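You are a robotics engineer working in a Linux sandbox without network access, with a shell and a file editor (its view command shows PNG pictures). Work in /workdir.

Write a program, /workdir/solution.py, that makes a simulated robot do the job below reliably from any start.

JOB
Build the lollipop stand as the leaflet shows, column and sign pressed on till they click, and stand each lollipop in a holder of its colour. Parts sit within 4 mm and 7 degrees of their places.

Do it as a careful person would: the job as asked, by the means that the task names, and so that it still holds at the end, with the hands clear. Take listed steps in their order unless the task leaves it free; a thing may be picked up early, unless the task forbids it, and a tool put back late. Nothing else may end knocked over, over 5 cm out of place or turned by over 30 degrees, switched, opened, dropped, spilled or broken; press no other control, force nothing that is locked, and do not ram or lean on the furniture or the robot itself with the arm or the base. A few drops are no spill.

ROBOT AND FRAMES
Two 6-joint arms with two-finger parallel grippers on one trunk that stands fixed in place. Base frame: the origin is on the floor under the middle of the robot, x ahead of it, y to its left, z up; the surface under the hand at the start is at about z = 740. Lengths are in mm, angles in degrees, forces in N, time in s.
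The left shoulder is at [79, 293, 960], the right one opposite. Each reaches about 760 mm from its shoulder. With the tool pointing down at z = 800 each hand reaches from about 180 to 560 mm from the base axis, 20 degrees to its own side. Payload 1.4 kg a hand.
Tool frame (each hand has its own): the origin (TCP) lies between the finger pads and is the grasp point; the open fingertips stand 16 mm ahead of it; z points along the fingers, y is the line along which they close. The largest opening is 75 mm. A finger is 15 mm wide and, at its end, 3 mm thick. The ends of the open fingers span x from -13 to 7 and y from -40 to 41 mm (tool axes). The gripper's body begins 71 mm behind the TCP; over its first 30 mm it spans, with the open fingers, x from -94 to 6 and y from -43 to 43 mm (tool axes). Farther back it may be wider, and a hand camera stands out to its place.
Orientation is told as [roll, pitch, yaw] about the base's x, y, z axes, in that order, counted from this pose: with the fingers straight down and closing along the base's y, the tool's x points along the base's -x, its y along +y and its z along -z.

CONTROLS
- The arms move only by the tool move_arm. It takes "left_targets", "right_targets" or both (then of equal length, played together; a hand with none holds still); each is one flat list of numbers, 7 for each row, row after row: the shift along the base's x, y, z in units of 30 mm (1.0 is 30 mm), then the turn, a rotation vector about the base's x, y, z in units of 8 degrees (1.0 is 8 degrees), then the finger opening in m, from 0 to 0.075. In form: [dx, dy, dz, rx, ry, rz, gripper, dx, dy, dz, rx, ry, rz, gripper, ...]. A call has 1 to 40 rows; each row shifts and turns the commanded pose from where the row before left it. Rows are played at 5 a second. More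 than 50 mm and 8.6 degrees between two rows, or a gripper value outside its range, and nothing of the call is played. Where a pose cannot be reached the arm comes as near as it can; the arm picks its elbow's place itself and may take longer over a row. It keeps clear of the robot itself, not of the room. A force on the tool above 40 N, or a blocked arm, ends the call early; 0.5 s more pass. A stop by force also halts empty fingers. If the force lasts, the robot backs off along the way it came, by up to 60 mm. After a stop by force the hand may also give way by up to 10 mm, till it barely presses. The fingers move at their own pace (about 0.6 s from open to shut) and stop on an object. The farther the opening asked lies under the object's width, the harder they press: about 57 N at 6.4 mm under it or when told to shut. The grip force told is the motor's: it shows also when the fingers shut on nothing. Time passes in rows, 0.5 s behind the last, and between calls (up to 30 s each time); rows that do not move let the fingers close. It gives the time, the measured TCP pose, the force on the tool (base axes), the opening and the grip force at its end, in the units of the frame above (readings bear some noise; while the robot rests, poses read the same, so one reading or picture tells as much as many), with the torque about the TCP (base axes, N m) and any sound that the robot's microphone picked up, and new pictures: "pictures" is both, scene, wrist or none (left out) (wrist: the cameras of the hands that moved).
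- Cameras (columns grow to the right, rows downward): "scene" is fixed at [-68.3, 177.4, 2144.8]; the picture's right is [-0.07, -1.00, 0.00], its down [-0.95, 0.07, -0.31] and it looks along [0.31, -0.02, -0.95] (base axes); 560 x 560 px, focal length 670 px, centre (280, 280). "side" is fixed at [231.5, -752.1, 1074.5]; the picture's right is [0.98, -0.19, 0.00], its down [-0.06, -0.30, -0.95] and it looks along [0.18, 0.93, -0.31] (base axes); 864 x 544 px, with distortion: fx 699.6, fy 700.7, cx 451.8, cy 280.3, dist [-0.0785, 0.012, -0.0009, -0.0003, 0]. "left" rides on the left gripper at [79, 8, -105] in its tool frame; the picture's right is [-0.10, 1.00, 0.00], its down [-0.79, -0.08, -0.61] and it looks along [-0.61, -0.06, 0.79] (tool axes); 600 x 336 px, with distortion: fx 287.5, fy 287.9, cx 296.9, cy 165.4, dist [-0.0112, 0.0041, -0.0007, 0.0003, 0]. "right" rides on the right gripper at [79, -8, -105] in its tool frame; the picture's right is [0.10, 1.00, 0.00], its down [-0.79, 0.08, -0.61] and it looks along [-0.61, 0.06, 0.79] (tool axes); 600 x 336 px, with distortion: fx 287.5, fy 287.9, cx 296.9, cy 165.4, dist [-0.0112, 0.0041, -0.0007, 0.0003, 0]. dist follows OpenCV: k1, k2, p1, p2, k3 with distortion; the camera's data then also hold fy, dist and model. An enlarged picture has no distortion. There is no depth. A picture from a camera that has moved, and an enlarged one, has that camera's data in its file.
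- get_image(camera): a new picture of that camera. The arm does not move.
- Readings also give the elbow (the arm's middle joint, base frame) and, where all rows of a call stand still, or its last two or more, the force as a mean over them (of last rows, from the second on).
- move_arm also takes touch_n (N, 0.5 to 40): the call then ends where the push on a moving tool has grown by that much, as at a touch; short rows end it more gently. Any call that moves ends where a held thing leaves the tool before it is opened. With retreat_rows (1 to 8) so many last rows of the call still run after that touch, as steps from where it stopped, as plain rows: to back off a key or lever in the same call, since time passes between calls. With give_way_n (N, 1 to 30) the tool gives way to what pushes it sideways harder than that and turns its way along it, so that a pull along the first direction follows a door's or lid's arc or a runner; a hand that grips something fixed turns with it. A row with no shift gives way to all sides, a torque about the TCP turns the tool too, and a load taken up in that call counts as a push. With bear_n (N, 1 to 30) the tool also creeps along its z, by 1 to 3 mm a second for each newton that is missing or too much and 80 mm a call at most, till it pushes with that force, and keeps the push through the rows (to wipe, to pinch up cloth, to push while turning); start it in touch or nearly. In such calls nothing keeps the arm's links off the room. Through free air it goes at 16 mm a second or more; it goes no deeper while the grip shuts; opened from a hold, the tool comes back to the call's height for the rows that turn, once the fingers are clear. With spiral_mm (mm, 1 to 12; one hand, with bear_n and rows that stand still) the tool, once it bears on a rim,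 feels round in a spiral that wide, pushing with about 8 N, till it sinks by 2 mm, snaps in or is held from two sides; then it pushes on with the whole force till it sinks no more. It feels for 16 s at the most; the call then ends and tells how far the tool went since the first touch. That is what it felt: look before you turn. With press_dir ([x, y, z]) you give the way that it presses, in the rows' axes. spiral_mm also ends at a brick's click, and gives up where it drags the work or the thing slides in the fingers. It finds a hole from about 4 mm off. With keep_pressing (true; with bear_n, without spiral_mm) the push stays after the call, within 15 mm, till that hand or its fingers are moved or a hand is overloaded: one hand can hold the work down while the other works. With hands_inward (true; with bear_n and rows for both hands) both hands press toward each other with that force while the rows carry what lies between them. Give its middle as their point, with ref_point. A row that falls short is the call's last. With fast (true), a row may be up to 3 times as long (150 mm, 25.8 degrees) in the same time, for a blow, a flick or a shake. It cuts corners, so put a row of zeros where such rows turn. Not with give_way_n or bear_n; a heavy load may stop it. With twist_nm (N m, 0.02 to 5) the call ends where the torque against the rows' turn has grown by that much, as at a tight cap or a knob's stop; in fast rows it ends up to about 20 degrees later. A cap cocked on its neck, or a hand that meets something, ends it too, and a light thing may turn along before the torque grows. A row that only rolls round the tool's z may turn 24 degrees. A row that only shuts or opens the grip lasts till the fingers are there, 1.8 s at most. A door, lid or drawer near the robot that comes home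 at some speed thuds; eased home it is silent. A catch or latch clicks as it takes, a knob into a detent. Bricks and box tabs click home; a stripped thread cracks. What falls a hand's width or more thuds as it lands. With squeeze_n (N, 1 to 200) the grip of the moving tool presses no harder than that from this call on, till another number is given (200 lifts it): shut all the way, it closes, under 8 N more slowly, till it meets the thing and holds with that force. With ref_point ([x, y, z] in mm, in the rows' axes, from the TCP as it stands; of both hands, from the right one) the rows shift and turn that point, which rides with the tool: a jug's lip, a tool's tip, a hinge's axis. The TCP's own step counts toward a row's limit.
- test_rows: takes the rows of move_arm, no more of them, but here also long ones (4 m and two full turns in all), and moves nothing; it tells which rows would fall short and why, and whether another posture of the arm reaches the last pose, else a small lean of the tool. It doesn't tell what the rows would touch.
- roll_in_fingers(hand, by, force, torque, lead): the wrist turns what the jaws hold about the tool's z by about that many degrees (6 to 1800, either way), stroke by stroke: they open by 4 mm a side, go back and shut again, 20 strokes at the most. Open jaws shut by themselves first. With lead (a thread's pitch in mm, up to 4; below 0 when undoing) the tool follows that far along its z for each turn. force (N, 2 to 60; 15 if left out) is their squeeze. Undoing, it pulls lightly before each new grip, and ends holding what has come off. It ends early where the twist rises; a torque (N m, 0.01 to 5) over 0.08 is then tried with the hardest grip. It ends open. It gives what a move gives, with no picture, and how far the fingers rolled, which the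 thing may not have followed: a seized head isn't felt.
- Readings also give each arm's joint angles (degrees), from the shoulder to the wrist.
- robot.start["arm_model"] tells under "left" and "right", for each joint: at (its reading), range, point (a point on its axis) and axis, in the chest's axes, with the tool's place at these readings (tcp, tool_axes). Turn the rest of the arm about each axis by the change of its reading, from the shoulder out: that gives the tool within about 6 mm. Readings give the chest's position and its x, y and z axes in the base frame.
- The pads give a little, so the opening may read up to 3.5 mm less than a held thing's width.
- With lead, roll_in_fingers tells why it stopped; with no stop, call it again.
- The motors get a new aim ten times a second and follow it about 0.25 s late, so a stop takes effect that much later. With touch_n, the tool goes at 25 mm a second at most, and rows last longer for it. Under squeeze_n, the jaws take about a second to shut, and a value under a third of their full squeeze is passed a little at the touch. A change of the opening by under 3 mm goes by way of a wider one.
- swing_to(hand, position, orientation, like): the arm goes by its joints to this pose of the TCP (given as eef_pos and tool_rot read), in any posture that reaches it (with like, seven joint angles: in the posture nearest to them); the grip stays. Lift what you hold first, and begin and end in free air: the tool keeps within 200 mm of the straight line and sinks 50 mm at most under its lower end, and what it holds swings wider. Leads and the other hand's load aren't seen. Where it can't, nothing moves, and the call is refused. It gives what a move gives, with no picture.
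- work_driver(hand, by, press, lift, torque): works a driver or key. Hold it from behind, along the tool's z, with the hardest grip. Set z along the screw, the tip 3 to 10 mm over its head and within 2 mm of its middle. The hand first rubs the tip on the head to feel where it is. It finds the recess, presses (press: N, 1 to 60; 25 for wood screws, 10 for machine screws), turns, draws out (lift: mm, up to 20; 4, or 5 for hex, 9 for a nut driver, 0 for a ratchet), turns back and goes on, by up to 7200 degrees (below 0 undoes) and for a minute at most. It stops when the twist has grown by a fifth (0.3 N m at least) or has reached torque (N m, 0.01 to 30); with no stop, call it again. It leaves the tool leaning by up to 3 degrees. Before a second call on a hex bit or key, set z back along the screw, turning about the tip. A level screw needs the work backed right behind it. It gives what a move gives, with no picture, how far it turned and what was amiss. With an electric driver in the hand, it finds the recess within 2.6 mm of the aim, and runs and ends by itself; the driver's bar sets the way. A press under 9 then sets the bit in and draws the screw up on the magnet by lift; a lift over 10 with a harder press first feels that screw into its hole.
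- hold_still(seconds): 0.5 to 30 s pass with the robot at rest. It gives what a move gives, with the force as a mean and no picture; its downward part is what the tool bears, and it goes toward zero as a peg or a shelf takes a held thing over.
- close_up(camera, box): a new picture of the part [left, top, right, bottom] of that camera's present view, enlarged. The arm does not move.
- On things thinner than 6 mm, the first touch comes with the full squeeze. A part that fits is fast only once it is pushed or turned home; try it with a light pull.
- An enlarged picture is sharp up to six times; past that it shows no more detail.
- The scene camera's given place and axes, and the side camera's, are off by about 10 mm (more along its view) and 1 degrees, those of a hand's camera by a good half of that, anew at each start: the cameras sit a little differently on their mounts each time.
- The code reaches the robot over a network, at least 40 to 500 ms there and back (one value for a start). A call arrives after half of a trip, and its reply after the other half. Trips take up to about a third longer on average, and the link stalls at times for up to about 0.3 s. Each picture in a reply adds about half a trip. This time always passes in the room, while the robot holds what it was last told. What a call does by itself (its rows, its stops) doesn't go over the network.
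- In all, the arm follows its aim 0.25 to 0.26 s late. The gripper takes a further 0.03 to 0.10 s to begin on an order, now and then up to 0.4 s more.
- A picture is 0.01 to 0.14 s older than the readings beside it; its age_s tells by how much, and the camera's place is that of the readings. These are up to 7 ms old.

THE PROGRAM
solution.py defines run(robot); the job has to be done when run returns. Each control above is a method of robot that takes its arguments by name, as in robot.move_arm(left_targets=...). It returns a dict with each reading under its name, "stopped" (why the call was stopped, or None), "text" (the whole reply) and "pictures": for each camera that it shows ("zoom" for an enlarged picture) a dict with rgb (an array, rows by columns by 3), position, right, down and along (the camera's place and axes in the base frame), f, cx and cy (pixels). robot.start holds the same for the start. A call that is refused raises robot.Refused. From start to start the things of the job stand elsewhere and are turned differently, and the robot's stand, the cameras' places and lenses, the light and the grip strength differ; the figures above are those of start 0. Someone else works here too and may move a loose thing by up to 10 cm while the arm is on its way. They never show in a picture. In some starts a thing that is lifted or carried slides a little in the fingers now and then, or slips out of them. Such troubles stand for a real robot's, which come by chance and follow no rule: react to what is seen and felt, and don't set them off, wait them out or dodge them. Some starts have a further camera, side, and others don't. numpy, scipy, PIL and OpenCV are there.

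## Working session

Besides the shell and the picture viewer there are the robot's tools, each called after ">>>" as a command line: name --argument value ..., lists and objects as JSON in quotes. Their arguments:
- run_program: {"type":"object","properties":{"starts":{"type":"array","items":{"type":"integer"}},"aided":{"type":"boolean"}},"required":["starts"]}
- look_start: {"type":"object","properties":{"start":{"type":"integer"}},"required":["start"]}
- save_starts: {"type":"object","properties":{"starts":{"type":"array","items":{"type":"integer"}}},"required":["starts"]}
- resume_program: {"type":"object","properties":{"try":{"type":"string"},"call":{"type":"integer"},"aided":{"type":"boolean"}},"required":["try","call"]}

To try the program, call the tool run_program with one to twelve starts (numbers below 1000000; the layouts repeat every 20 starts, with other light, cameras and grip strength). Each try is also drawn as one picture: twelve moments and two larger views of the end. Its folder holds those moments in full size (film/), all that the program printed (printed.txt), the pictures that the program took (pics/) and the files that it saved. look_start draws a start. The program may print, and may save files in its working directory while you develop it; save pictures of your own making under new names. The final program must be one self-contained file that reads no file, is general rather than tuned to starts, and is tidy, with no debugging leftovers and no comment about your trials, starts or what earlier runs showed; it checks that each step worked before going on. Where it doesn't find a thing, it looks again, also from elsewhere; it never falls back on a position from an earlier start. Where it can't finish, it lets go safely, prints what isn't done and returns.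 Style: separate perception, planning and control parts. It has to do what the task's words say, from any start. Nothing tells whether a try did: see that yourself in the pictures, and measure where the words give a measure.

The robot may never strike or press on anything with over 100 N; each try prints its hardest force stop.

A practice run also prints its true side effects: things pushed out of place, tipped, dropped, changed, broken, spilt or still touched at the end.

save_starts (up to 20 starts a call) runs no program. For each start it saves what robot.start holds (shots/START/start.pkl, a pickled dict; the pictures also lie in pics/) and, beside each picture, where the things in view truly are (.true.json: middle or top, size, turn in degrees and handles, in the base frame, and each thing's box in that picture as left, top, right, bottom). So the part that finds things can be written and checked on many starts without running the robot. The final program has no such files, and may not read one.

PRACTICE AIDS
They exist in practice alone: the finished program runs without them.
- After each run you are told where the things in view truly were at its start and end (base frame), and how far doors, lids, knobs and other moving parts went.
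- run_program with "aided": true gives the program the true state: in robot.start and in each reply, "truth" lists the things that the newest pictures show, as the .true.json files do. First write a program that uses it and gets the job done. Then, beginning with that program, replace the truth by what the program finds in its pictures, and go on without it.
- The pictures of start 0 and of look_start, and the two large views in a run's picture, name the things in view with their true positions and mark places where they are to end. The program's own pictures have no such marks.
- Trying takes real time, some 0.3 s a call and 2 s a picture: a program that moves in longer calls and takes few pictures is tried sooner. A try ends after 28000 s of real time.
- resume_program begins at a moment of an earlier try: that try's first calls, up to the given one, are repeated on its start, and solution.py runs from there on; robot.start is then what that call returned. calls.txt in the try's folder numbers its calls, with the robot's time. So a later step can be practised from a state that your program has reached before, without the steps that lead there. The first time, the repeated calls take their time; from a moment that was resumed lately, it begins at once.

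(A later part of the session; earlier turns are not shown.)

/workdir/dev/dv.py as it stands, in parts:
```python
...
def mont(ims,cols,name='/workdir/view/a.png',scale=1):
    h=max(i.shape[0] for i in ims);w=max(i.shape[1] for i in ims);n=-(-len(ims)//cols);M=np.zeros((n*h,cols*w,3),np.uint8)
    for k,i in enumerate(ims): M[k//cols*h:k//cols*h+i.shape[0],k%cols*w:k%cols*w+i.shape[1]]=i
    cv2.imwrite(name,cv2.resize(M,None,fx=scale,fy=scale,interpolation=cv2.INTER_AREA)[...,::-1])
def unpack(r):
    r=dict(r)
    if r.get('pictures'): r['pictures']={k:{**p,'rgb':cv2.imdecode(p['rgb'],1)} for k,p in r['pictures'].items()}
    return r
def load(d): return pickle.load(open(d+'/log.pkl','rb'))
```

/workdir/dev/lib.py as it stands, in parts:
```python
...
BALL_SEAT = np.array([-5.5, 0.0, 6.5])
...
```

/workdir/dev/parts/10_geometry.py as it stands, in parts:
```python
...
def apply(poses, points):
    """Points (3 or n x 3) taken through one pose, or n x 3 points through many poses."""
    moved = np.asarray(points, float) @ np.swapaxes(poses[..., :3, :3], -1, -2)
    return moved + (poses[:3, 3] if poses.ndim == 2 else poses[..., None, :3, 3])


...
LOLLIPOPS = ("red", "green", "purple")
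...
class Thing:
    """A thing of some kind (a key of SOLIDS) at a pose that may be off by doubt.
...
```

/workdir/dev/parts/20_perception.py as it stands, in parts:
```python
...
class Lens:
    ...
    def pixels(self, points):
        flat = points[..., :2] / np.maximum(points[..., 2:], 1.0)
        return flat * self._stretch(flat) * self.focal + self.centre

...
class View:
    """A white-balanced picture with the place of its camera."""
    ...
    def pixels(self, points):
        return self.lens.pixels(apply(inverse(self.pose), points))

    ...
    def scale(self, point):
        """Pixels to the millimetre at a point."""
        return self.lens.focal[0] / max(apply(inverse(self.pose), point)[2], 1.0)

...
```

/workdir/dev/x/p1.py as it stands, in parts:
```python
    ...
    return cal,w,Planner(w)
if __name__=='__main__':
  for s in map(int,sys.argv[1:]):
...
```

```bash
cd /workdir; cat dev/parts/30_planning.py
```

```text
# ======================================================================================
# Planning
# ======================================================================================

# ---- Keeping clear -------------------------------------------------------------------

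def chain(start, end, radius):
    """Spheres (x, y, z, radius) in a row."""
    count = int(np.linalg.norm(np.subtract(end, start)) / max(radius, 5)) + 2
    return np.c_[np.linspace(start, end, count), np.full(count, radius)]


def finger_spheres():
    rows = []
    for z in (14.5, 10, 5, -1, -8, -16, -25, -35, -46):
        radius = finger_thickness(z) / 2
        back = np.interp(z, [-46, -26, 16], [-92, -48, -5]) + 1.2 * radius
        rows.append(chain((back, radius, z), (6.5 - radius, radius, z), 1.5 * radius) * (1, 1, 1, 1 / 1.5))
    return np.vstack(rows)


def load_spheres(kind):
    if kind in LOLLIPOPS:
        return np.vstack([(0, 0, 0, WRAPPER_RADIUS), chain((0, 0, -15), (0, 0, 3 - STICK_REACH), 3)])
    if kind in HOLDERS:
        rim = rings([(SOLIDS[kind][0].points[:, 0].max() * share - 10, 12) for share in (1, 0.6)], 24)
        return np.c_[rim, np.full(len(rim), 12)]
    edges = [chain((x, y, 6), (x, y, 84 if kind == "column" else 19), 7) for x in (-11, 11) for y in (-11, 11)]
    top = [chain((0, 0, 100), (0, 0, 120), 15)] if kind == "column" else \
        [chain((0, 0, 30), (0, 0, 80), 9), [(0, 0, 104, 27)]]
    return np.vstack(edges + top)


FINGER_SPHERES = finger_spheres()
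HAND_SPHERES = np.vstack([*(chain((-80, y, -73), (-7, y, -73), 19) for y in (-29, -10, 10, 29)),
                          chain((-44, 0, -100), (-44, 0, -190), 37),
                          chain((-10, 0, -122), (70, 0, -122), 11)])
LINK_SPHERES = {1: chain((0, 0, 110), (0, 0, 264), 55),
                2: chain((0, 0, 0), (245, 0, 60), 52),
                3: np.vstack([chain((0, 0, 0), (74, 0, 0), 45), chain((74, 0, 30), (74, 0, 70), 42)])}


class Body:
    """Spheres that cover an arm, its hand at some opening, and its load (a Thing in the tool's axes)."""

    def __init__(self, side, opening, load=None):
        self.kinematics = ARMS[side]
        finger = FINGER_SPHERES + (0, opening / 2, 0, 0)
        hand = [HAND_SPHERES, finger, finger * (1, -1, 1, 1), [(88, 8 * self.kinematics.outward, -116, 23)]]
        if load:
            spheres = load_spheres(load.kind)
            hand.append(np.c_[apply(load.pose, spheres[:, :3]), spheres[:, 3]])
        self.spheres = {**LINK_SPHERES, 6: np.vstack(hand)}
        self.radii = np.concatenate([spheres[:, 3] for spheres in self.spheres.values()])

    def centres(self, postures):
        frames = self.kinematics.frames(postures)
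        return np.concatenate([apply(frames[k], spheres[:, :3]) for k, spheres in self.spheres.items()], axis=-2)


class Space:
    """The room that a body has among obstacles and, if given as (body, posture), the other arm."""

    WIDE = 30.0

    def __init__(self, body, obstacles, other=None):
        self.body, self.obstacles = body, obstacles
        self.other = other and (other[0].centres(other[1]), other[0].radii)

    def clearance(self, postures):
        centres = self.body.centres(np.atleast_2d(postures))
        points, radii = centres.reshape(-1, 3), np.tile(self.body.radii, len(centres))
        gaps = [thing.distance(points, radii, self.WIDE + thing.doubt) - thing.doubt for thing in self.obstacles]
        if self.other:
            gaps.append((cdist(points, self.other[0]) - self.other[1]).min(axis=1) - radii)
        return np.min(gaps, axis=0).reshape(len(centres), -1).min(axis=1)

    def clearance_at(self, tool, lifts=(0,)):
        """The least clearance at a tool pose lifted by each of some heights."""
        return self.clearance(self.body.kinematics.solve(np.array([shift(0, 0, h) @ tool for h in lifts]))[0]).min()


def route(space, start, goal):
    """Waypoints (joint angles) of a short way to the goal that keeps well clear of everything."""
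    kinematics = space.body.kinematics
    ends = kinematics.forward(np.array([start, goal]))
    end_gaps = space.clearance(np.array([start, goal]))

    def passable(a, b):
        postures = np.linspace(a, b, int(np.abs((b - a) * (1, 1, 1, 0.6, 0.5, 0.3)).max() / 1.2) + 3)
        away = np.linalg.norm(kinematics.forward(postures)[:, None, :3, 3] - ends[:, :3, 3], axis=2)
        needed = np.minimum((end_gaps - 2 + 0.2 * np.maximum(away - 15, 0)).min(axis=1), 25)
        return (space.clearance(postures) >= needed).all()

    shifts = [shift(0, 0, h) for h in (35, 80, 150)]
    vias = [move @ end for end in ends for move in shifts] + [end @ shift(0, 0, -60) for end in ends]
    for yaw in np.linspace(start[0], goal[0], 3):
        vias += [tool_pose(kinematics.root + apply(turn("z", yaw), (out, 0, up)), yaw, tilt)
                 for out, up, tilt in ((260, 30, 0), (200, 110, 20), (330, 190, 45))]
    postures, room = kinematics.solve(np.array(vias))
    nodes = np.vstack([start, goal, postures[room > 2]])
    for extra in (0, 40):
        scatter = np.random.default_rng(0).normal(size=(extra, 6)) * (25, 20, 20, 25, 25, 25)
        nodes = np.vstack([nodes, np.clip(np.linspace(start, goal, extra) + scatter - (0, 15, 0, 0, 0, 0),
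                                          kinematics.LOW + (0, 50, 20, 5, 5, 5), kinematics.HIGH - 5)])
        lengths, checked = cdist(nodes, nodes) + 15, set()
        for _ in range(400):
            costs, before = dijkstra(lengths, indices=0, return_predecessors=True)
            if np.isinf(costs[1]):
                break
            path = [1]
            while path[0] != 0:
                path.insert(0, before[path[0]])
            for a, b in set(zip(path, path[1:])) - checked:
                if not passable(nodes[a], nodes[b]):
                    lengths[a, b] = lengths[b, a] = 0
                    break
                checked.add((a, b))
            else:
                return list(nodes[path[1:]])
    raise Setback("there is no clear way for the arm")


def strain(side, tools, lift=0.0):
    """How awkward tool poses are, also when lifted that far: infinite if out of reach."""
    joints, room = ARMS[side].solve(tools)
    if lift:
        room = np.minimum(room, ARMS[side].solve(shift(0, 0, lift) @ tools)[1])
    return np.where(room > 2, 6 / np.maximum(room, 2) + (joints[..., 4] / 60) ** 2, np.inf)


def cheapest(costs, extra, tries=80):
    """(total, index) of the candidate whose cost plus extra(*index) is least; extra is dear to compute."""
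    best = np.inf, None
    for flat in np.argsort(costs, axis=None)[:tries]:
        index = np.unravel_index(flat, costs.shape)
        if costs[index] >= best[0]:
            break
        best = min(best, (costs[index] + extra(*index), index), key=lambda option: option[0])
    return best


def crowding(clearance, wanted=2.5):
    """The cost of having less clearance than wanted."""
    return np.inf if clearance < wanted - 4 else max(wanted - clearance, 0) ** 2 / 2


# ---- Grasps --------------------------------------------------------------------------

BALL_SEAT = np.array([-5.5, 0.0, 6.5])
PUSH_POINT = np.array([6.5 + STICK_RADIUS, 0.0, 1.0])
FINGER_PLAY = 20.0
Handling = namedtuple("Handling", "squeeze lift hover")
HANDLING = {"large tier": Handling(200, 30, POST_HEIGHT),
            "small tier": Handling(200, 30, POST_HEIGHT),
            "column": Handling(200, 35, POST_HEIGHT - TIER_HEIGHT),
            "sign": Handling(200, 45, POST_HEIGHT - TIER_HEIGHT),
            **{colour: Handling(20, 30, HOLDER_DEPTH) for colour in LOLLIPOPS}}
Grasps = namedtuple("Grasps", "tools widths costs serve")


def grasp(point, pad, azimuth, tilt, floor=-np.inf):
    """A tool pose with its pad point at that point, raised if the fingertips would be under floor."""
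    tool = tool_pose(point, azimuth, tilt) @ shift(*np.negative(pad))
    lowest = apply(tool, [(6.5, 0, 16), (-5, 0, 16)])[:, 2].min()
    return shift(0, 0, max(floor - lowest, 0)) @ tool


def grasps_of(kind):
    """Tool poses in a thing's axes, its width there, their costs, and which serve to put it in its place."""
    if kind in LOLLIPOPS:
        lying = resting_pose(kind, (0, 0), 0, 0)
        options = [(inverse(lying) @ grasp(lying[:3, 3], BALL_SEAT, azimuth, tilt, 3.0), 2 * BALL_RADIUS,
                    ((tilt - 5) / 25) ** 2 + abs(wrapped(azimuth, 180)) / 30, azimuth == 0)
                   for azimuth in (0, 25, -25, 45, -45, 180, 155, -155, 135, -135) for tilt in range(-35, 46, 5)]
    elif kind in HOLDERS:
        options = [(grasp((0, 0, 15), (0, 0, 9), azimuth, tilt, TIER_DISC + 3), 34, ((tilt - 15) / 18) ** 2, True)
                   for azimuth in range(0, 360, 90) for tilt in range(-20, 51, 5)]
        options += [(grasp((*centre, 15), (0, 0, 9), bearing(centre) + azimuth, tilt, TIER_DISC + 3), 15,
                     ((tilt - 15) / 25) ** 2 + np.hypot(*centre) / 8, True)
                    for _, centre in HOLDERS[kind] for azimuth in range(0, 360, 30) for tilt in range(-15, 46, 15)]
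    else:
        height, pad, width, step = (76, (-2, 0, 7), 34, 90) if kind == "column" else (101, (-3, 0, 4), 46, 15)
        options = [(grasp((0, 0, height), pad, azimuth, tilt), width, ((tilt - 15) / 22) ** 2, tilt <= 60)
                   for azimuth in range(0, 360, step) for tilt in range(-20, 111, 5)]
    return Grasps(*(np.array(column) for column in zip(*options)))


GRASPS = {kind: grasps_of(kind) for kind in HANDLING}


def held_lollipop(ball, angle):
    """The pose, in the tool's axes, of a lollipop whose stick leans from z toward x by that angle."""
    return shift(*ball) @ turn("y", np.add(angle, 180))


def stick_angle(held):
    return np.degrees(np.arctan2(-held[0, 2], -held[2, 2]))


def pusher_poses(side, tools, ball, angle, back=0.0):
    """Where the other hand's shut fingers lie against a stick at that angle in this side's hand."""
    way = ARMS[side].outward
    across = pose([[-1, 0, 0], [0, 0, way], [0, way, 0]], (0, -way * back, 0))
    level = turn("y", min(95 - angle, 0))
    return tools @ shift(*ball) @ turn("y", angle) @ shift(0, 0, 62) @ level @ across @ shift(*-PUSH_POINT)


def other_side(side):
    return SIDES[side == "left"]


def parking_posture(side):
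    kinematics = ARMS[side]
    place = kinematics.root + (-15, 185 * kinematics.outward, 55)
    return kinematics.solve(tool_pose(place, 95 * kinematics.outward))[0]


# ---- Choosing arms, grasps and places ------------------------------------------------

Choice = namedtuple("Choice", "cost side tool angle width direct", defaults=(np.inf, None, None, None, None, True))


class Planner:
    """Chooses how to look at things, take them, and bring them to their places."""

    RELAY = 8.0
    STICK_ANGLES = np.array([15, 20, 25, 30, 34, 38, 42])

    def __init__(self, world):
        self.world = world

    def space(self, side, opening, load=None, but=None):
        return Space(Body(side, opening, load), self.world.obstacles(but))

    def _hidden(self, side, tool, points, but=None):
        eye = (tool @ self.world.calibration.mount(side))[:3, 3]
        return np.any([thing.hides(np.atleast_2d(points), eye) for thing in self.world.things(but)], axis=0).mean()

    def viewpoint(self, side, point, opening, distance=220, near=None, unlike=(), but=None, marks=None):
        """A tool pose whose camera looks at a point: like the posture near, or unlike other postures.

        marks are points that should not be hidden.
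        """
        kinematics, space = ARMS[side], self.space(side, opening)
        toward = bearing(point - kinematics.root)
        sight = apply(turn("y", -25), UP)
        eye = self.world.calibration.mount(side)[:3, 3]
        options = list(itertools.product(range(-75, 76, 15), range(-30, 61, 10), (1, 1.25, 1.6)))
        tools = np.array([tool_pose(point, toward + azimuth, tilt) @ shift(*-(eye + sight * distance * far))
                          for azimuth, tilt, far in options])
        postures = kinematics.solve(tools)[0]
        costs = strain(side, tools) + [3 * (far - 1) + (max(tilt, 0) / 22) ** 2 for _, tilt, far in options]
        if near is not None:
            costs += np.linalg.norm(postures - near, axis=1) / 30
        if len(unlike):
            costs += np.maximum(70 - cdist(postures, unlike).min(axis=1), 0) / 10
        cost, index = cheapest(costs, lambda k: crowding(space.clearance(postures[k])[0] / 4, 7) + (
            0 if marks is None else 8 * self._hidden(side, tools[k], marks, but)), 200)
        return Choice(cost, side, tools[index]) if index else Choice()

    def _seating_costs(self, side, kind, grasps):
        """Tool poses and their costs, by grasp and quarter turn, that put a part on its seat."""
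        tools = self.world.seat(kind) @ turn("z", np.arange(0, 360, 90)) @ grasps[:, None]
        return tools, strain(side, tools, HANDLING[kind].hover + (8 if kind == "sign" else 25))

    def seating(self, side, kind, held, width):
        """The tool pose that puts a held part on its seat."""
        tools, costs = self._seating_costs(side, kind, inverse(held)[None])
        space = self.space(side, width + FINGER_PLAY)
        cost, index = cheapest(costs, lambda *k: crowding(space.clearance_at(tools[k], (0, HANDLING[kind].hover))))
        return Choice(cost, side, tools[index]) if index else Choice()

    def way_in(self, side, tool, opening, load, length):
        """A pose from which a straight move of about that length leads to the tool pose, well clear."""
        space = self.space(side, opening, load)
        flats = (tool @ load.pose)[:3, :2].T if load else []
        ways = [UP * length, -tool[:3, 2] * length, UP * 85, *(k * 85 * flat for flat in flats for k in (1, -1))]
        lines = np.array([[shift(*way * share) @ tool for share in np.linspace(0, 1, 12)] for way in ways])
        costs = strain(side, lines).max(axis=1) / 4 + np.arange(len(ways)) / 10

        def extra(k):
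            gaps = space.clearance(ARMS[side].solve(lines[k])[0])
            return max(min(gaps[0], 6) - gaps.min(), 0) + max(12 - gaps[-1], 0) / 2

        _, index = cheapest(costs, extra)
        return lines[index][-1] if index else tool

    def insertion(self, side, holder, held=None, near=None):
        """The tool pose, like near if given, that stands a lollipop in a holder.

        Unless held (its pose in the tool's axes) is given, the stick's angle is chosen too.
        """
        helds = held_lollipop(BALL_SEAT, self.STICK_ANGLES) if held is None else held[None]
        angles, leans = np.array([stick_angle(each) for each in helds]), np.array([0, 2, -2, 4, -4, 6, -6])
        mouth = shift(*self.world.mouth(holder))
        places = mouth @ turn("z", np.arange(0, 360, 10))[:, None] @ turn("y", leans) \
            @ shift(0, 0, STICK_REACH - HOLDER_DEPTH)
        tools = places @ inverse(helds)[:, None, None]
        costs = strain(side, tools, HOLDER_DEPTH + (14 if held is None else 9)) + (leans / 2.5) ** 2
        costs += ((angles[:, None, None] - 20) / 16) ** 2
        if near is not None:
            costs += 4 * np.linalg.norm(tools[..., :3, :3] - near[:3, :3], axis=(-1, -2))
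        space, rim = self.space(side, 38), apply(mouth, rings([(0, 0), (7, 0)], 4))

        def extra(*k):
            cost = crowding(space.clearance_at(tools[k], (0, 15, 30)) / 2, 5)
            return cost + 5 * self._hidden(side, lifted(tools[k], 24), rim) if np.isfinite(cost) else cost

        cost, index = cheapest(costs, extra, 300)
        return Choice(cost, side, tools[index], angles[index[0]]) if index else Choice()

    def _onward_costs(self, side, kind):
        """For each grasp, what it costs to put the thing in its place, as far as reach goes."""
        grasps = GRASPS[kind]
        costs = 0.0 if kind in LOLLIPOPS else self._seating_costs(side, kind, grasps.tools)[1].min(axis=1)
        return np.where(grasps.serve, costs, np.inf)

    def picking(self, side, thing, direct=True):
        """The best grasp of a thing; if direct, among those that serve to put it in its place."""
        grasps, lift = GRASPS[thing.kind], HANDLING[thing.kind].lift
        tools = thing.pose @ grasps.tools
        costs = grasps.costs + strain(side, tools, lift + 10)
        onward = self._onward_costs(side, thing.kind) if direct else 0 * costs.clip(0, 0)
        others = [Thing(t.kind, t.pose, t.solids, min(t.doubt, 2)) for t in self.world.obstacles(thing)]
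        spaces = {width: Space(Body(side, width + FINGER_PLAY), others + [Thing(thing.kind, thing.pose)])
                  for width in set(grasps.widths)}

        def extra(k):
            cost = crowding(spaces[grasps.widths[k]].clearance_at(tools[k], (0, lift / 2, lift)))
            if direct and thing.kind in PARTS and np.isfinite(cost):
                cost += self.seating(side, thing.kind, inverse(grasps.tools[k]), grasps.widths[k]).cost - onward[k]
            return cost

        cost, index = cheapest(costs + onward, extra, 150)
        return Choice(cost, side, tools[index], width=grasps.widths[index], direct=direct) if index else Choice()

    def fetching(self, thing, onward):
        """The grasp with which to take a thing; onward is each side's cost for placing it from there.

        If no arm can both take and place it, it is taken to be set down elsewhere.
        """
        options = []
        for side in SIDES:
            direct, indirect = self.picking(side, thing), self.picking(side, thing, False)
            options += [direct._replace(cost=direct.cost + onward[side]),
                        indirect._replace(cost=indirect.cost + min(onward.values()) + self.RELAY)]
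        return min(options, key=lambda choice: choice.cost)

    def next_lollipop(self, colour):
        """Pair the loose lollipops of a colour with its free holders, and choose the pair to do next."""
        things, holders = [t for t in self.world.loose if t.kind == colour], self.world.free_holders(colour)
        inserting = np.array([[self.insertion(side, holder).cost for side in SIDES] for holder in holders])
        direct, indirect = (np.array([[self.picking(side, thing, way).cost for side in SIDES] for thing in things])
                            for way in (True, False))
        costs = np.minimum((direct[:, None] + inserting).min(axis=2),
                           indirect.min(axis=1)[:, None] + inserting.min(axis=1) + self.RELAY)
        pairs = zip(*linear_sum_assignment(np.minimum(costs, 1000)))
        i, k = max(pairs, key=lambda pair: (np.isfinite(costs[pair]), inserting[pair[1]].min()))
        return things[i], holders[k], dict(zip(SIDES, inserting[k]))

    def pivot_station(self, side, load, start, end):
        """A tool pose at which the other hand can push a held stick from one angle to the other."""
        helper, way, ball = other_side(side), ARMS[side].outward, load.position
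        options = list(itertools.product(range(260, 420, 40), range(-240, 241, 40), range(880, 1130, 40),
                                         (20, 35, 50, 65), (0, 15), (15, 30)))
        x, y, z, azimuth, tilt, lean = np.array(options, float).T
        tools = turn("z", -way * azimuth) @ turn("y", -tilt) @ TOOL_DOWN @ turn("x", way * lean)
        tools[:, :3, 3] = np.c_[x, y, z]
        stages = [(start, 55), (start, 0), ((start + end) / 2, 0), (end, 0), (end + 12, 55)]
        pushers = np.stack([pusher_poses(side, tools, ball, *stage) for stage in stages], axis=1)
        costs = strain(side, tools) + strain(helper, pushers).max(axis=1) + (z - 880) / 100
        reachable = np.isfinite(costs)
        hands = np.concatenate([tools[reachable, None], pushers[reachable, 1::2]], axis=1)
        corners = apply(hands, [(0, 0, 0), (88, 0, -116), (-70, 0, -70), (-44, 0, -160)]).reshape(-1, 3)
        gaps = np.min([t.distance(corners, np.zeros(len(corners)), 70) for t in self.world.obstacles()], axis=0)
        costs[reachable] += (70 - gaps.reshape(len(hands), -1).min(axis=1)) / 8
        holding = self.space(side, 2 * BALL_RADIUS, Thing(load.kind, held_lollipop(ball, end)))
        pushing = self.space(helper, 0)

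        def extra(k):
            gap = min(holding.clearance_at(tools[k]), pushing.clearance(ARMS[helper].solve(pushers[k])[0]).min())
            return crowding(gap / 3, 9)

        cost, index = cheapest(costs, extra, 400)
        return Choice(cost, side, tools[index]) if index else Choice()

    def resting_place(self, side, kind, width, grasps, onward):
        """Where to set a held thing down so that it can be taken on: (tool pose, pose of the thing).

        grasps: pairs of a resting pose at the origin and the tool's pose in the thing's axes.
        """
        base, lift = self.world.part("base").position, HANDLING[kind].lift
        spots = np.array(list(itertools.product(np.arange(max(base[0] - 190, 290), base[0] + 130, 30),
                                                np.arange(-480, 560, 30), [self.world.table])))
        lying = [t for t in self.world.things() if t.kind != "leaflet"]
        margin = {"large tier": 100, "small tier": 70}.get(kind, 45)
        spots = spots[np.min([t.distance(spots + (0, 0, 10), np.zeros(len(spots)), 200) for t in lying], 0) > margin]
        places = np.array([shift(*spot) for spot in spots])[:, None] @ turn("z", np.arange(0, 360, 30))
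        rests = np.stack([places @ rest for rest, _ in grasps], axis=2)
        tools = rests @ np.array([tool for _, tool in grasps])
        costs = strain(side, tools, lift + 10)
        reachable, after = np.isfinite(costs), np.full(costs.shape, 40.0)
        for taker in SIDES:
            serving = GRASPS[kind].costs + self._onward_costs(taker, kind) + onward[taker]
            best = np.argsort(serving)[:40]
            best = best[np.isfinite(serving[best])]
            if len(best):
                taking = strain(taker, rests[reachable][:, None] @ GRASPS[kind].tools[best], lift + 10)
                after[reachable] = np.minimum(after[reachable], (taking + serving[best]).min(axis=1))
        costs += after + np.linalg.norm(rests[..., :2, 3] - base[:2], axis=-1) / 300
        space = self.space(side, width + FINGER_PLAY)

        def extra(*k):
            thing, spheres = Thing(kind, rests[k]), load_spheres(kind)
            gap = min(other.distance(apply(thing.pose, spheres[:, :3]), spheres[:, 3], 30).min()
                      for other in self.world.things())
            cost = crowding(gap / 4, 7) + crowding(space.clearance_at(shift(0, 0, 8) @ tools[k], (0, 30)) / 2, 5)
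            if np.isfinite(cost):
                cost += min(40, *(self.picking(taker, thing).cost + onward[taker] for taker in SIDES)) - after[k]
            return cost

        _, index = cheapest(costs, extra, 120)
        if not index:
            raise Setback(f"there is no free place to set the {kind} down")
        return tools[index], rests[index]
```

```bash
cd /workdir; grep -v observe runs/013_start0/printed.txt | cut -c1-150 | awk '$1>=75 && $1<=125' 
```

```text
75 held 0.92 148 [ 0.12 -0.1   0.09 -0.06 -0.15 -0.06]
75 stand large tier 0.99 178
80 settle [2.91 1.62 1.42 1.75 1.1  0.67]
81 engage [ 0.17 -0.92 -0.2 ]
82 lowered [0.61 0.17 0.88] True
87 stand column 0.96 213
87 seated ['column'] [ 0.54 -0.3   0.2  -0.15  0.33 -0.3 ]
89 ==== next red [ 355.53 -203.09  752.5 ] ('large tier', 4) {'left': np.float64(0.1624397606407379), 'right': np.float64(0.6990832092462134)}
92 measure red 0.61 41 [-16.69  10.01   1.55]
94 measure red 0.77 95 [ 1.53  0.89 -0.15]
96 settle [0.58]
97 closed 24.1 [-7.27  1.11  5.42  1.  ]
102 push 24.0 1.65
103 push 22.35 -1.26
106 ball 0.52 11 [-12.84   0.35   3.7 ] stick 27.99 3.0 0.9721734 0.89
108 ball 0.0 0 [-12.84   0.35   3.7 ] stick 31.99 -0.3 1.075606 1.41
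108 stand large tier 0.94 246
110 ball 0.42 10 [-15.49   2.18   5.75] stick 35.24 1.5 1.0659789 1.3
110 stand large tier 0.93 245
112 ball 0.0 0 [-12.84   0.35   3.7 ] stick 32.49 -0.15 1.0725147 1.41
112 stand large tier 0.94 253
114 ball 0.4 10 [-15.58   2.18   5.8 ] stick 34.74 1.5 0.9493673 1.3
114 stand large tier 0.93 250
116 ball 0.41 9 [-12.78  -0.74   3.82] stick 31.49 -1.5 0.9502438 1.29
116 stand large tier 0.93 251
118 ball 0.0 0 [-12.84   0.35   3.7 ] stick 31.24 -0.3 0.97005016 1.42
118 stand large tier 0.94 254
120 ball 0.4 10 [-15.55   2.23   5.65] stick 33.49 1.35 0.98819774 1.26
120 stand large tier 0.97 253
121 SETBACK the red lollipop does not go into its holder
```

```bash
cd /workdir; cat dev/ov.py dev/tr.py dev/dv.py; grep -E "dip|down|mouth|stands|SETBACK|====" runs/013_start0/printed.txt | cut -c1-130
```

```text
# usage: ov.py rundir cols n1 n2 ... : overlay the fits made after call n (as printed) ; n:k zooms
import sys; sys.path.insert(0,'/workdir/dev')
from dv import *
D=load('runs/'+sys.argv[1]);ims=[]
for a in sys.argv[3:]:
    n=int(a);m=n-1
    while not D['log'][m][2].get('pictures'): m-=1
    p=next(iter(unpack(D['log'][m][2])['pictures'].values()));im=None
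    for tag,k,x in D['trace']:
        if tag=='fit' and k==n:
            v=View(p,x[1]);v.image=255*(np.clip(v.image,0,255)/255)**.7;im=draw(v,[Thing(*x[0])],1,im)
    im=p['rgb'].copy() if im is None else im
    cv2.putText(im,a,(4,16),0,.5,(255,255,0));ims.append(im)
mont(ims,int(sys.argv[2]))
# usage: tr.py rundir from to [name-part]: truth of moving things per call
import sys; sys.path.insert(0,'/workdir/dev')
from dv import *
D=load('runs/'+sys.argv[1]);prev=[]
for n in range(max(int(sys.argv[2])-1,1),int(sys.argv[3])+1):
    name,kw,r=D['log'][n-1];T=[(t['name'][:11],t['centre'],t['yaw'],t['tilt']) for t in r.get('truth') or []]
    side='right' if 'right_targets' in kw or kw.get('hand')=='right' else 'left'
    if n>=int(sys.argv[2]): print(n,name[:5],side[0] if name=='move_arm' else '',*[r.get(side+'_'+k,'') for k in('eef_pos','opening','wrist_force')],r.get('heard',''),r.get('stopped') or '',[t for t in T if t not in prev][:3])
    prev+=T
import sys,pickle,json,time,glob; sys.path.insert(0,'/workdir/dev')
from lib import *
np.set_printoptions(precision=2,suppress=True,linewidth=200)
KIND={'cherry lollipop':'red','apple lollipop':'green','grape lollipop':'purple','large stand tier':'large tier','small stand tier':'small tier','stand column':'column','stand sign':'sign'}
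def true_things(T):
    out=[]
    for t in T:
        k=KIND[t['name']];c=np.array(t['centre'])
        if k in LOLLIPOPS:
            h=t['yaw']+90;th=Thing(k,resting_pose(k,c[:2]+33.7*np.array([np.cos(np.radians(h)),np.sin(np.radians(h))]),h,740))
        else: th=Thing(k,resting_pose(k,c,t['yaw'],740))
        th.box=t.get('box');out.append(th)
    return out
def draw(view,things,k=1,im=None,col=(0,255,255),others=()):
    if im is None: im=cv2.resize(np.clip(view.image,0,255).astype(np.uint8),None,fx=k,fy=k,interpolation=cv2.INTER_CUBIC)
    for t in things:
        for s in t.solids:
            if s.colour is None and t.kind in LOLLIPOPS: continue
            sh=s.shown;s.shown=None
            P,_=visible_outline(t,s,view,[o for o in [*things,*others] if o is not t],3/k);s.shown=sh
            for p in view.pixels(apply(t.pose,P)):
                x,y=np.round((p+.5)*k-.5).astype(int);im[y,x]=col
    return im
def mont(ims,cols,name='/workdir/view/a.png',scale=1):
    h=max(i.shape[0] for i in ims);w=max(i.shape[1] for i in ims);n=-(-len(ims)//cols);M=np.zeros((n*h,cols*w,3),np.uint8)
    for k,i in enumerate(ims): M[k//cols*h:k//cols*h+i.shape[0],k%cols*w:k%cols*w+i.shape[1]]=i
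    cv2.imwrite(name,cv2.resize(M,None,fx=scale,fy=scale,interpolation=cv2.INTER_AREA)[...,::-1])
def unpack(r):
    r=dict(r)
    if r.get('pictures'): r['pictures']={k:{**p,'rgb':cv2.imdecode(p['rgb'],1)} for k,p in r['pictures'].items()}
    return r
def load(d): return pickle.load(open(d+'/log.pkl','rb'))
32 ==== next large tier [461.84 355.34 739.75] None {'left': 0.0, 'right': 0.0}
60 ==== next column [424.51 481.74 740.  ] None {'left': 0.0, 'right': 0.0}
89 ==== next red [ 355.53 -203.09  752.5 ] ('large tier', 4) {'left': np.float64(0.1624397606407379), 'right': np.float64(0.699083
121 SETBACK the red lollipop does not go into its holder
131 ==== next red [296.    58.   753.97] ('large tier', 0) {'left': np.float64(0.17660466011752532), 'right': np.float64(5.8877418
156 dip [ 0.06 -0.6   0.95]
157 down [-0.11 -2.    2.83]
158 mouth 0.78189886 0.038481273
161 stands 0.51 23 [ 2.07 -3.43 -0.77]
163 ==== next red [340.49 531.23 753.97] ('large tier', 4) {'left': np.float64(0.15056425908228188), 'right': np.float64(0.6969246
193 dip [-1.93  0.95  0.4 ]
194 down [ 2.12 -4.86 10.96]
201 dip [-2.18 -0.15  0.64]
202 down [-1.96 -1.3   1.02]
203 mouth 0.864771 0.007245103
206 stands 0.69 31 [-0.13  3.37 -3.2 ]
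208 ==== next red [ 377.77 -139.96  753.97] ('large tier', 6) {'left': np.float64(0.136402578409074), 'right': np.float64(0.597039
242 dip [ 0.21 -0.04 -0.66]
243 down [ 1.94 -2.38 -1.18]
244 mouth 0.81004673 0.026746975
247 stands 0.54 27 [-4.38 -3.15 -2.48]
249 ==== next red [443.46  28.01 753.97] ('large tier', 2) {'left': np.float64(0.11237247041312688), 'right': np.float64(14.985038
273 dip [-0.94  0.35  0.16]
274 down [12.26 -1.35 10.85]
285 SETBACK the red lollipop does not go into its holder
295 ==== next red [474.   298.   753.06] ('large tier', 2) {'left': np.float64(0.11233555355741764), 'right': np.float64(14.865701
330 dip [ 0.03 -0.05 -0.56]
331 down [ 3.2  -0.69  1.89]
332 mouth 0.7774939 0.07165317
335 stands 0.6 37 [-1.55  2.35 -1.71]
337 ==== next green [295.82 199.95 753.06] ('large tier', 7) {'left': np.float64(0.1965829909603867), 'right': np.float64(1.434334
354 ==== next green [320.    60.   753.06] ('large tier', 7) {'left': np.float64(0.1965829909603867), 'right': np.float64(1.434334
385 SETBACK the green lollipop does not go into its holder
395 ==== next green [356.  60. 753.] ('large tier', 7) {'left': np.float64(0.1965890999332353), 'right': np.float64(1.435826127227
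417 dip [-0.19 -0.43  0.69]
418 down [ 4.88 -3.04  3.29]
419 mouth 0.0 0.0
427 dip [-0.03  0.64 -0.34]
428 down [2.78 1.32 9.96]
438 dip [ 0.35 -0.33  0.56]
439 down [ 2.64 -0.21 11.96]
440 SETBACK the green lollipop does not go into its holder
```

```bash
cd /workdir; python dev/ov.py 013_start0 2 106 108 156 158 274 276 419 426; grep -v observe runs/013_start0/printed.txt | cut -c1-150 | grep -E "^[0-9]+ (ball|closed|push)" | sed -n 12,70p
```

```text
118 ball 0.0 0 [-12.84   0.35   3.7 ] stick 31.24 -0.3 0.97005016 1.42
120 ball 0.4 10 [-15.55   2.23   5.65] stick 33.49 1.35 0.98819774 1.26
140 closed 24.6 [-5.8   0.62  5.66  1.  ]
145 push 14.0 2.45
146 push 11.55 -1.81
149 ball 0.62 15 [-2.36 -0.69  4.74] stick 22.69 -5.09 0.8511845 1.18
151 ball 0.43 9 [-0.27 -0.49  2.77] stick 21.94 -5.24 1.0624756 0.94
153 ball 0.57 12 [-1.94 -0.7   4.75] stick 23.19 -5.39 1.266605 0.99
173 closed 24.5 [-4.64 -0.51  6.93  1.  ]
177 push 14.0 2.24
178 push 11.76 -1.35
181 ball 0.58 14 [-6.91 -0.85  8.44] stick 16.4 -3.6 0.9936675 0.77
183 ball 0.76 19 [-6.85 -0.8   8.46] stick 24.9 -4.65 1.170676 0.82
185 ball 0.72 18 [-6.66 -0.76  8.63] stick 30.4 -1.65 1.0511973 1.01
187 ball 0.48 12 [-2.61 -0.34  8.81] stick 27.15 -1.2 1.115032 1.19
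196 ball 0.5 13 [-6.76 -0.69  8.39] stick 36.4 -0.6 1.1398995 1.09
198 ball 0.73 19 [-6.92 -0.71  8.23] stick 36.65 -0.75 1.1669894 1.23
216 closed 24.4 [-7.09  0.62  5.11  1.  ]
221 push 19.0 4.43
222 push 14.57 -1.88
225 ball 0.59 13 [-6.91  0.71  5.14] stick 24.62 -1.95 0.9286337 1.12
227 ball 0.29 8 [-2.88 -1.28  4.74] stick 22.87 -3.6 1.0441751 1.09
229 ball 0.42 11 [-7.76 -2.2   9.95] stick 29.12 -5.24 1.041711 0.97
231 ball 0.0 0 [-6.91  0.71  5.14] stick 28.62 -1.65 1.0941575 1.37
233 ball 0.0 0 [-6.91  0.71  5.14] stick 24.37 -1.8 1.1533345 1.41
235 ball 0.24 6 [-5.69 -1.25  6.48] stick 23.37 -3.6 1.073767 1.1
237 ball 0.0 0 [-6.91  0.71  5.14] stick 24.37 -1.95 1.1414213 1.42
239 ball 0.48 13 [-7.6  -2.76  9.53] stick 29.12 -1.95 1.0795385 0.88
258 closed 24.5 [-2.67  1.31 10.64  1.  ]
263 push 14.0 0.03
266 ball 0.5 12 [-7.73 -0.73  9.26] stick 25.78 -4.35 1.2640882 1.14
268 ball 0.46 13 [-7.68 -1.74  9.44] stick 26.78 -5.39 1.1372725 1.13
270 ball 0.46 11 [-9.35 -0.61 11.53] stick 26.03 -4.05 1.2106658 1.29
276 ball 0.42 10 [-9.15 -0.71 11.99] stick 33.03 -0.45 0.9093441 0.83
278 ball 0.46 13 [-9.09 -1.37 11.6 ] stick 31.53 -1.2 0.8278714 0.78
280 ball 0.43 12 [-7.42 -1.86  9.89] stick 36.03 -2.1 1.1449394 0.72
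282 ball 0.41 12 [-7.05 -1.74  9.27] stick 37.03 -2.4 0.90427697 0.64
284 ball 0.39 11 [-7.22 -1.89  9.62] stick 33.53 -1.8 1.026577 0.8
306 closed 24.5 [-3.72 -0.56 10.16  1.  ]
310 push 14.0 2.93
311 push 11.07 -1.06
314 ball 0.48 12 [-0.65  0.05  8.87] stick 22.44 -2.25 0.90919316 0.86
316 ball 0.48 12 [-0.96 -0.21 13.11] stick 29.94 0.3 0.96941483 1.28
318 ball 0.34 10 [-3.34  0.84 16.33] stick 33.19 1.35 1.0648713 0.95
320 ball 0.38 11 [-4.04 -2.38 13.63] stick 32.44 -1.5 1.1323941 1.04
322 ball 0.38 11 [-3.76 -1.17 14.79] stick 33.19 -0.45 1.0986 1.22
324 ball 0.34 11 [-2.93 -1.27 14.47] stick 32.44 -0.6 1.1851114 1.21
326 ball 0.44 14 [-1.5  -1.56 13.61] stick 30.19 -0.75 1.1592681 1.15
328 ball 0.48 13 [-2.7  -1.36 15.12] stick 32.69 -0.75 1.1287031 1.24
347 closed 25.4 [-4.73  2.13  6.03  1.  ]
363 closed 24.7 [-5.94  1.66  7.22  1.  ]
367 push 14.0 0.78
370 ball 0.59 13 [-8.02 -0.15  9.94] stick 27.28 -4.94 0.90950227 1.2
372 ball 0.43 13 [-9.23  1.41 13.89] stick 28.78 -4.05 1.1251303 0.75
374 ball 0.43 10 [-8.74 -4.24 13.76] stick 27.78 -5.24 0.9775615 0.6
376 ball 0.4 10 [-9.13  0.66 13.95] stick 27.28 -4.35 1.1641546 1.0
378 ball 0.36 9 [-4.82 -3.83  8.75] stick 24.78 -4.94 0.93222666 0.66
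380 ball 0.4 10 [-7.48 -3.35 10.3 ] stick 28.03 -4.65 0.99666774 0.53
382 ball 0.4 10 [-6.88 -4.47 10.77] stick 25.78 -5.24 0.9735311 0.62
```

View /workdir/view/a.png

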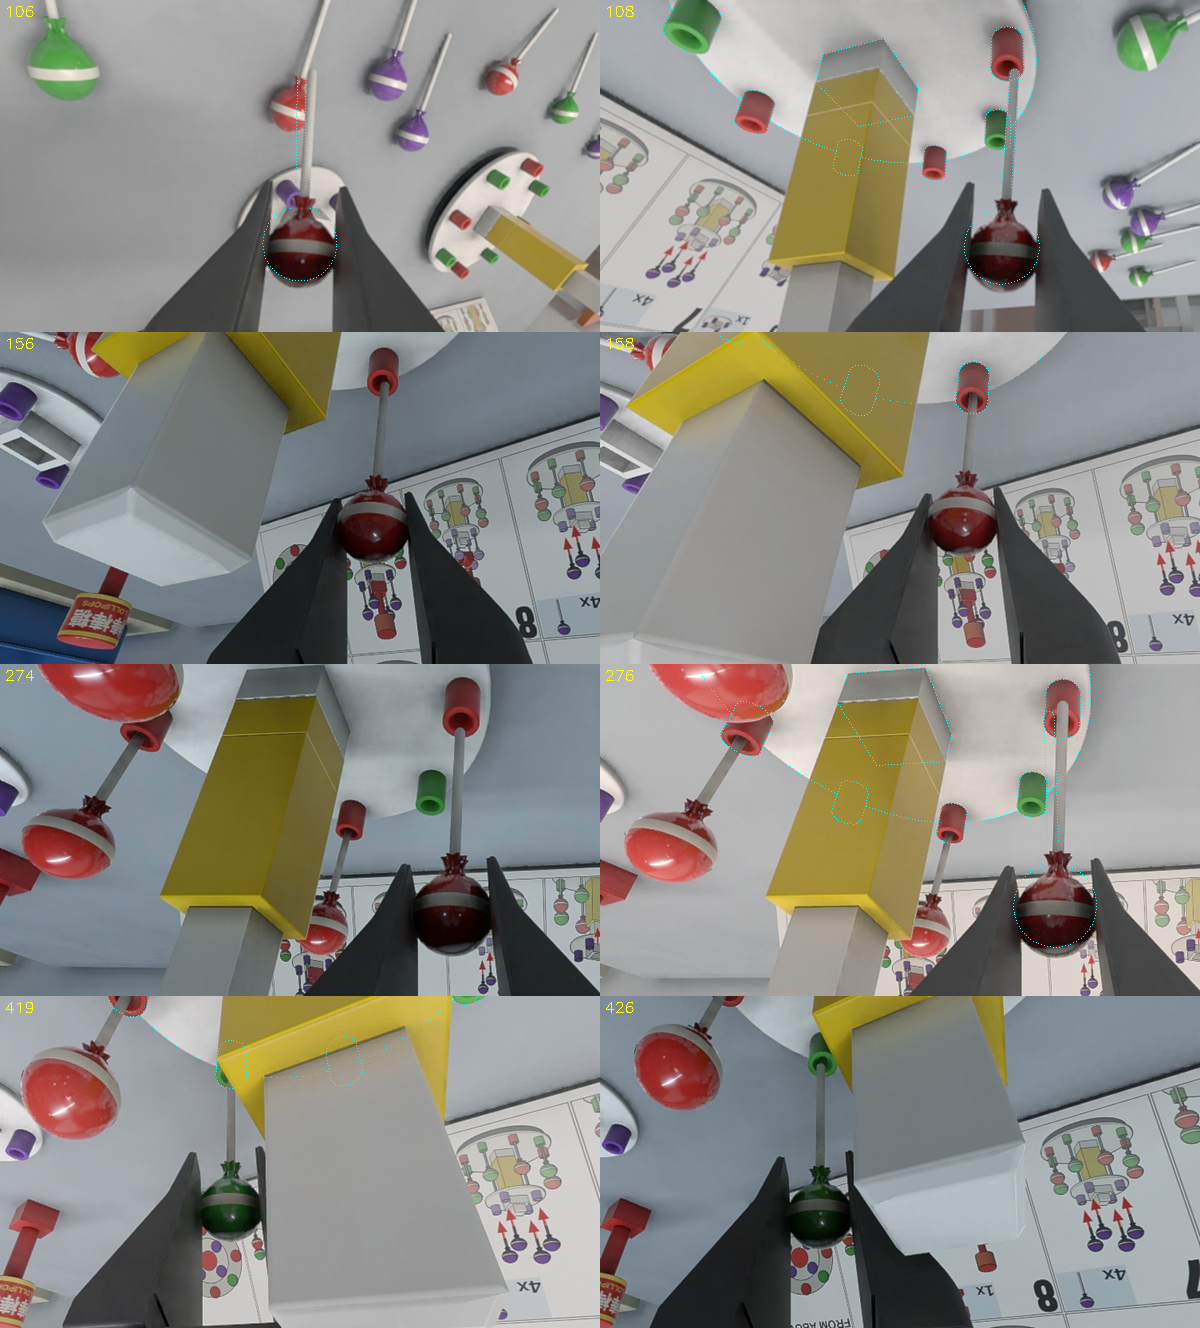

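```bash
cd /workdir; cat > dev/x/h1.py <<'EOF'
import sys; sys.path.insert(0,'/workdir/dev')
from dv import *
def held_cases(run):
    D=load('runs/'+run);out=[]
    for tag,k,x in D['trace']:
        if tag=='ctx' and x[4] is not None and x[4][0] in LOLLIPOPS:
            r=unpack(D['log'][k-1][2]);p=next(iter(r['pictures'].values()))
            out.append(dict(n=k,side=x[0],view=View(p,x[1]),tool=x[2],gap=x[3],load=Thing(*x[4]),things=x[5],truth=r.get('truth')))
    return out
if __name__=='__main__':
    C=held_cases('013_start0');ims=[]
    for c in C:
        if c['n'] in (106,108,149,183,227,276,316,372,419,426):
            v=c['view'];p=v.pixels(apply(c['tool'],BALL_SEAT));s=v.scale(apply(c['tool'],BALL_SEAT))
            k=8/s;M=np.array([[k,0,130-k*p[0]],[0,k,210-k*p[1]]])
            im=cv2.warpAffine((255*(np.clip(v.image,0,255)/255)**.6).astype(np.uint8),M,(260,360),flags=cv2.INTER_CUBIC);cv2.putText(im,'%d %.1f'%(c['n'],s),(4,16),0,.5,(255,255,0));ims.append(im)
    mont(ims,5)
EOF
python dev/x/h1.py; python dev/tr.py 013_start0 190 202 | cut -c1-200
```

```text
190 move_ l [361.7, 171.0, 871.8] 24.5 [-3.0, 0.8, -2.2]   [('cherry loll', [362.0, 171.0, 835.0], -161.0, 3)]
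191 move_ l [364.3, 171.7, 873.1] 24.5 [-3.5, 0.1, -1.3]   [('cherry loll', [365.0, 171.0, 836.0], -161.0, 2)]
192 move_ l [362.0, 171.7, 872.7] 24.5 [2.8, -1.8, 0.3]   [('cherry loll', [362.0, 171.0, 836.0], -161.0, 3)]
193 move_ l [361.0, 172.2, 862.8] 24.5 [-0.2, 0.5, 2.7]   [('cherry loll', [362.0, 173.0, 826.0], -161.0, 3)]
194 move_ l [363.9, 168.7, 861.3] 24.5 [-0.5, -1.0, 6.1]   [('cherry loll', [363.0, 169.0, 826.0], -161.0, 7)]
195 move_ l [362.1, 171.3, 875.8] 24.8 [0.1, -0.2, -1.4]   [('cherry loll', [362.0, 174.0, 839.0], -161.0, 8)]
196 close       []
197 move_ l [360.9, 175.7, 873.1] 24.8 [4.3, -1.5, 0.1]   [('cherry loll', [362.0, 172.0, 837.0], -161.0, 2)]
198 close       []
199 move_ l [360.0, 175.6, 871.9] 24.8 [-0.7, 0.2, 2.6]   [('cherry loll', [362.0, 172.0, 836.0], -161.0, 1)]
200 move_ l [360.2, 175.8, 869.0] 24.8 [-2.8, -0.4, 2.7]   [('cherry loll', [361.0, 172.0, 833.0], -161.0, 2)]
201 move_ l [359.8, 176.3, 859.7] 24.8 [-0.4, 0.3, 2.1]   [('cherry loll', [361.0, 172.0, 824.0], -161.0, 2)]
202 move_ l [359.9, 175.1, 848.1] 24.8 [-0.5, 1.0, 2.2]   [('cherry loll', [362.0, 172.0, 812.0], -161.0, 2)]
```

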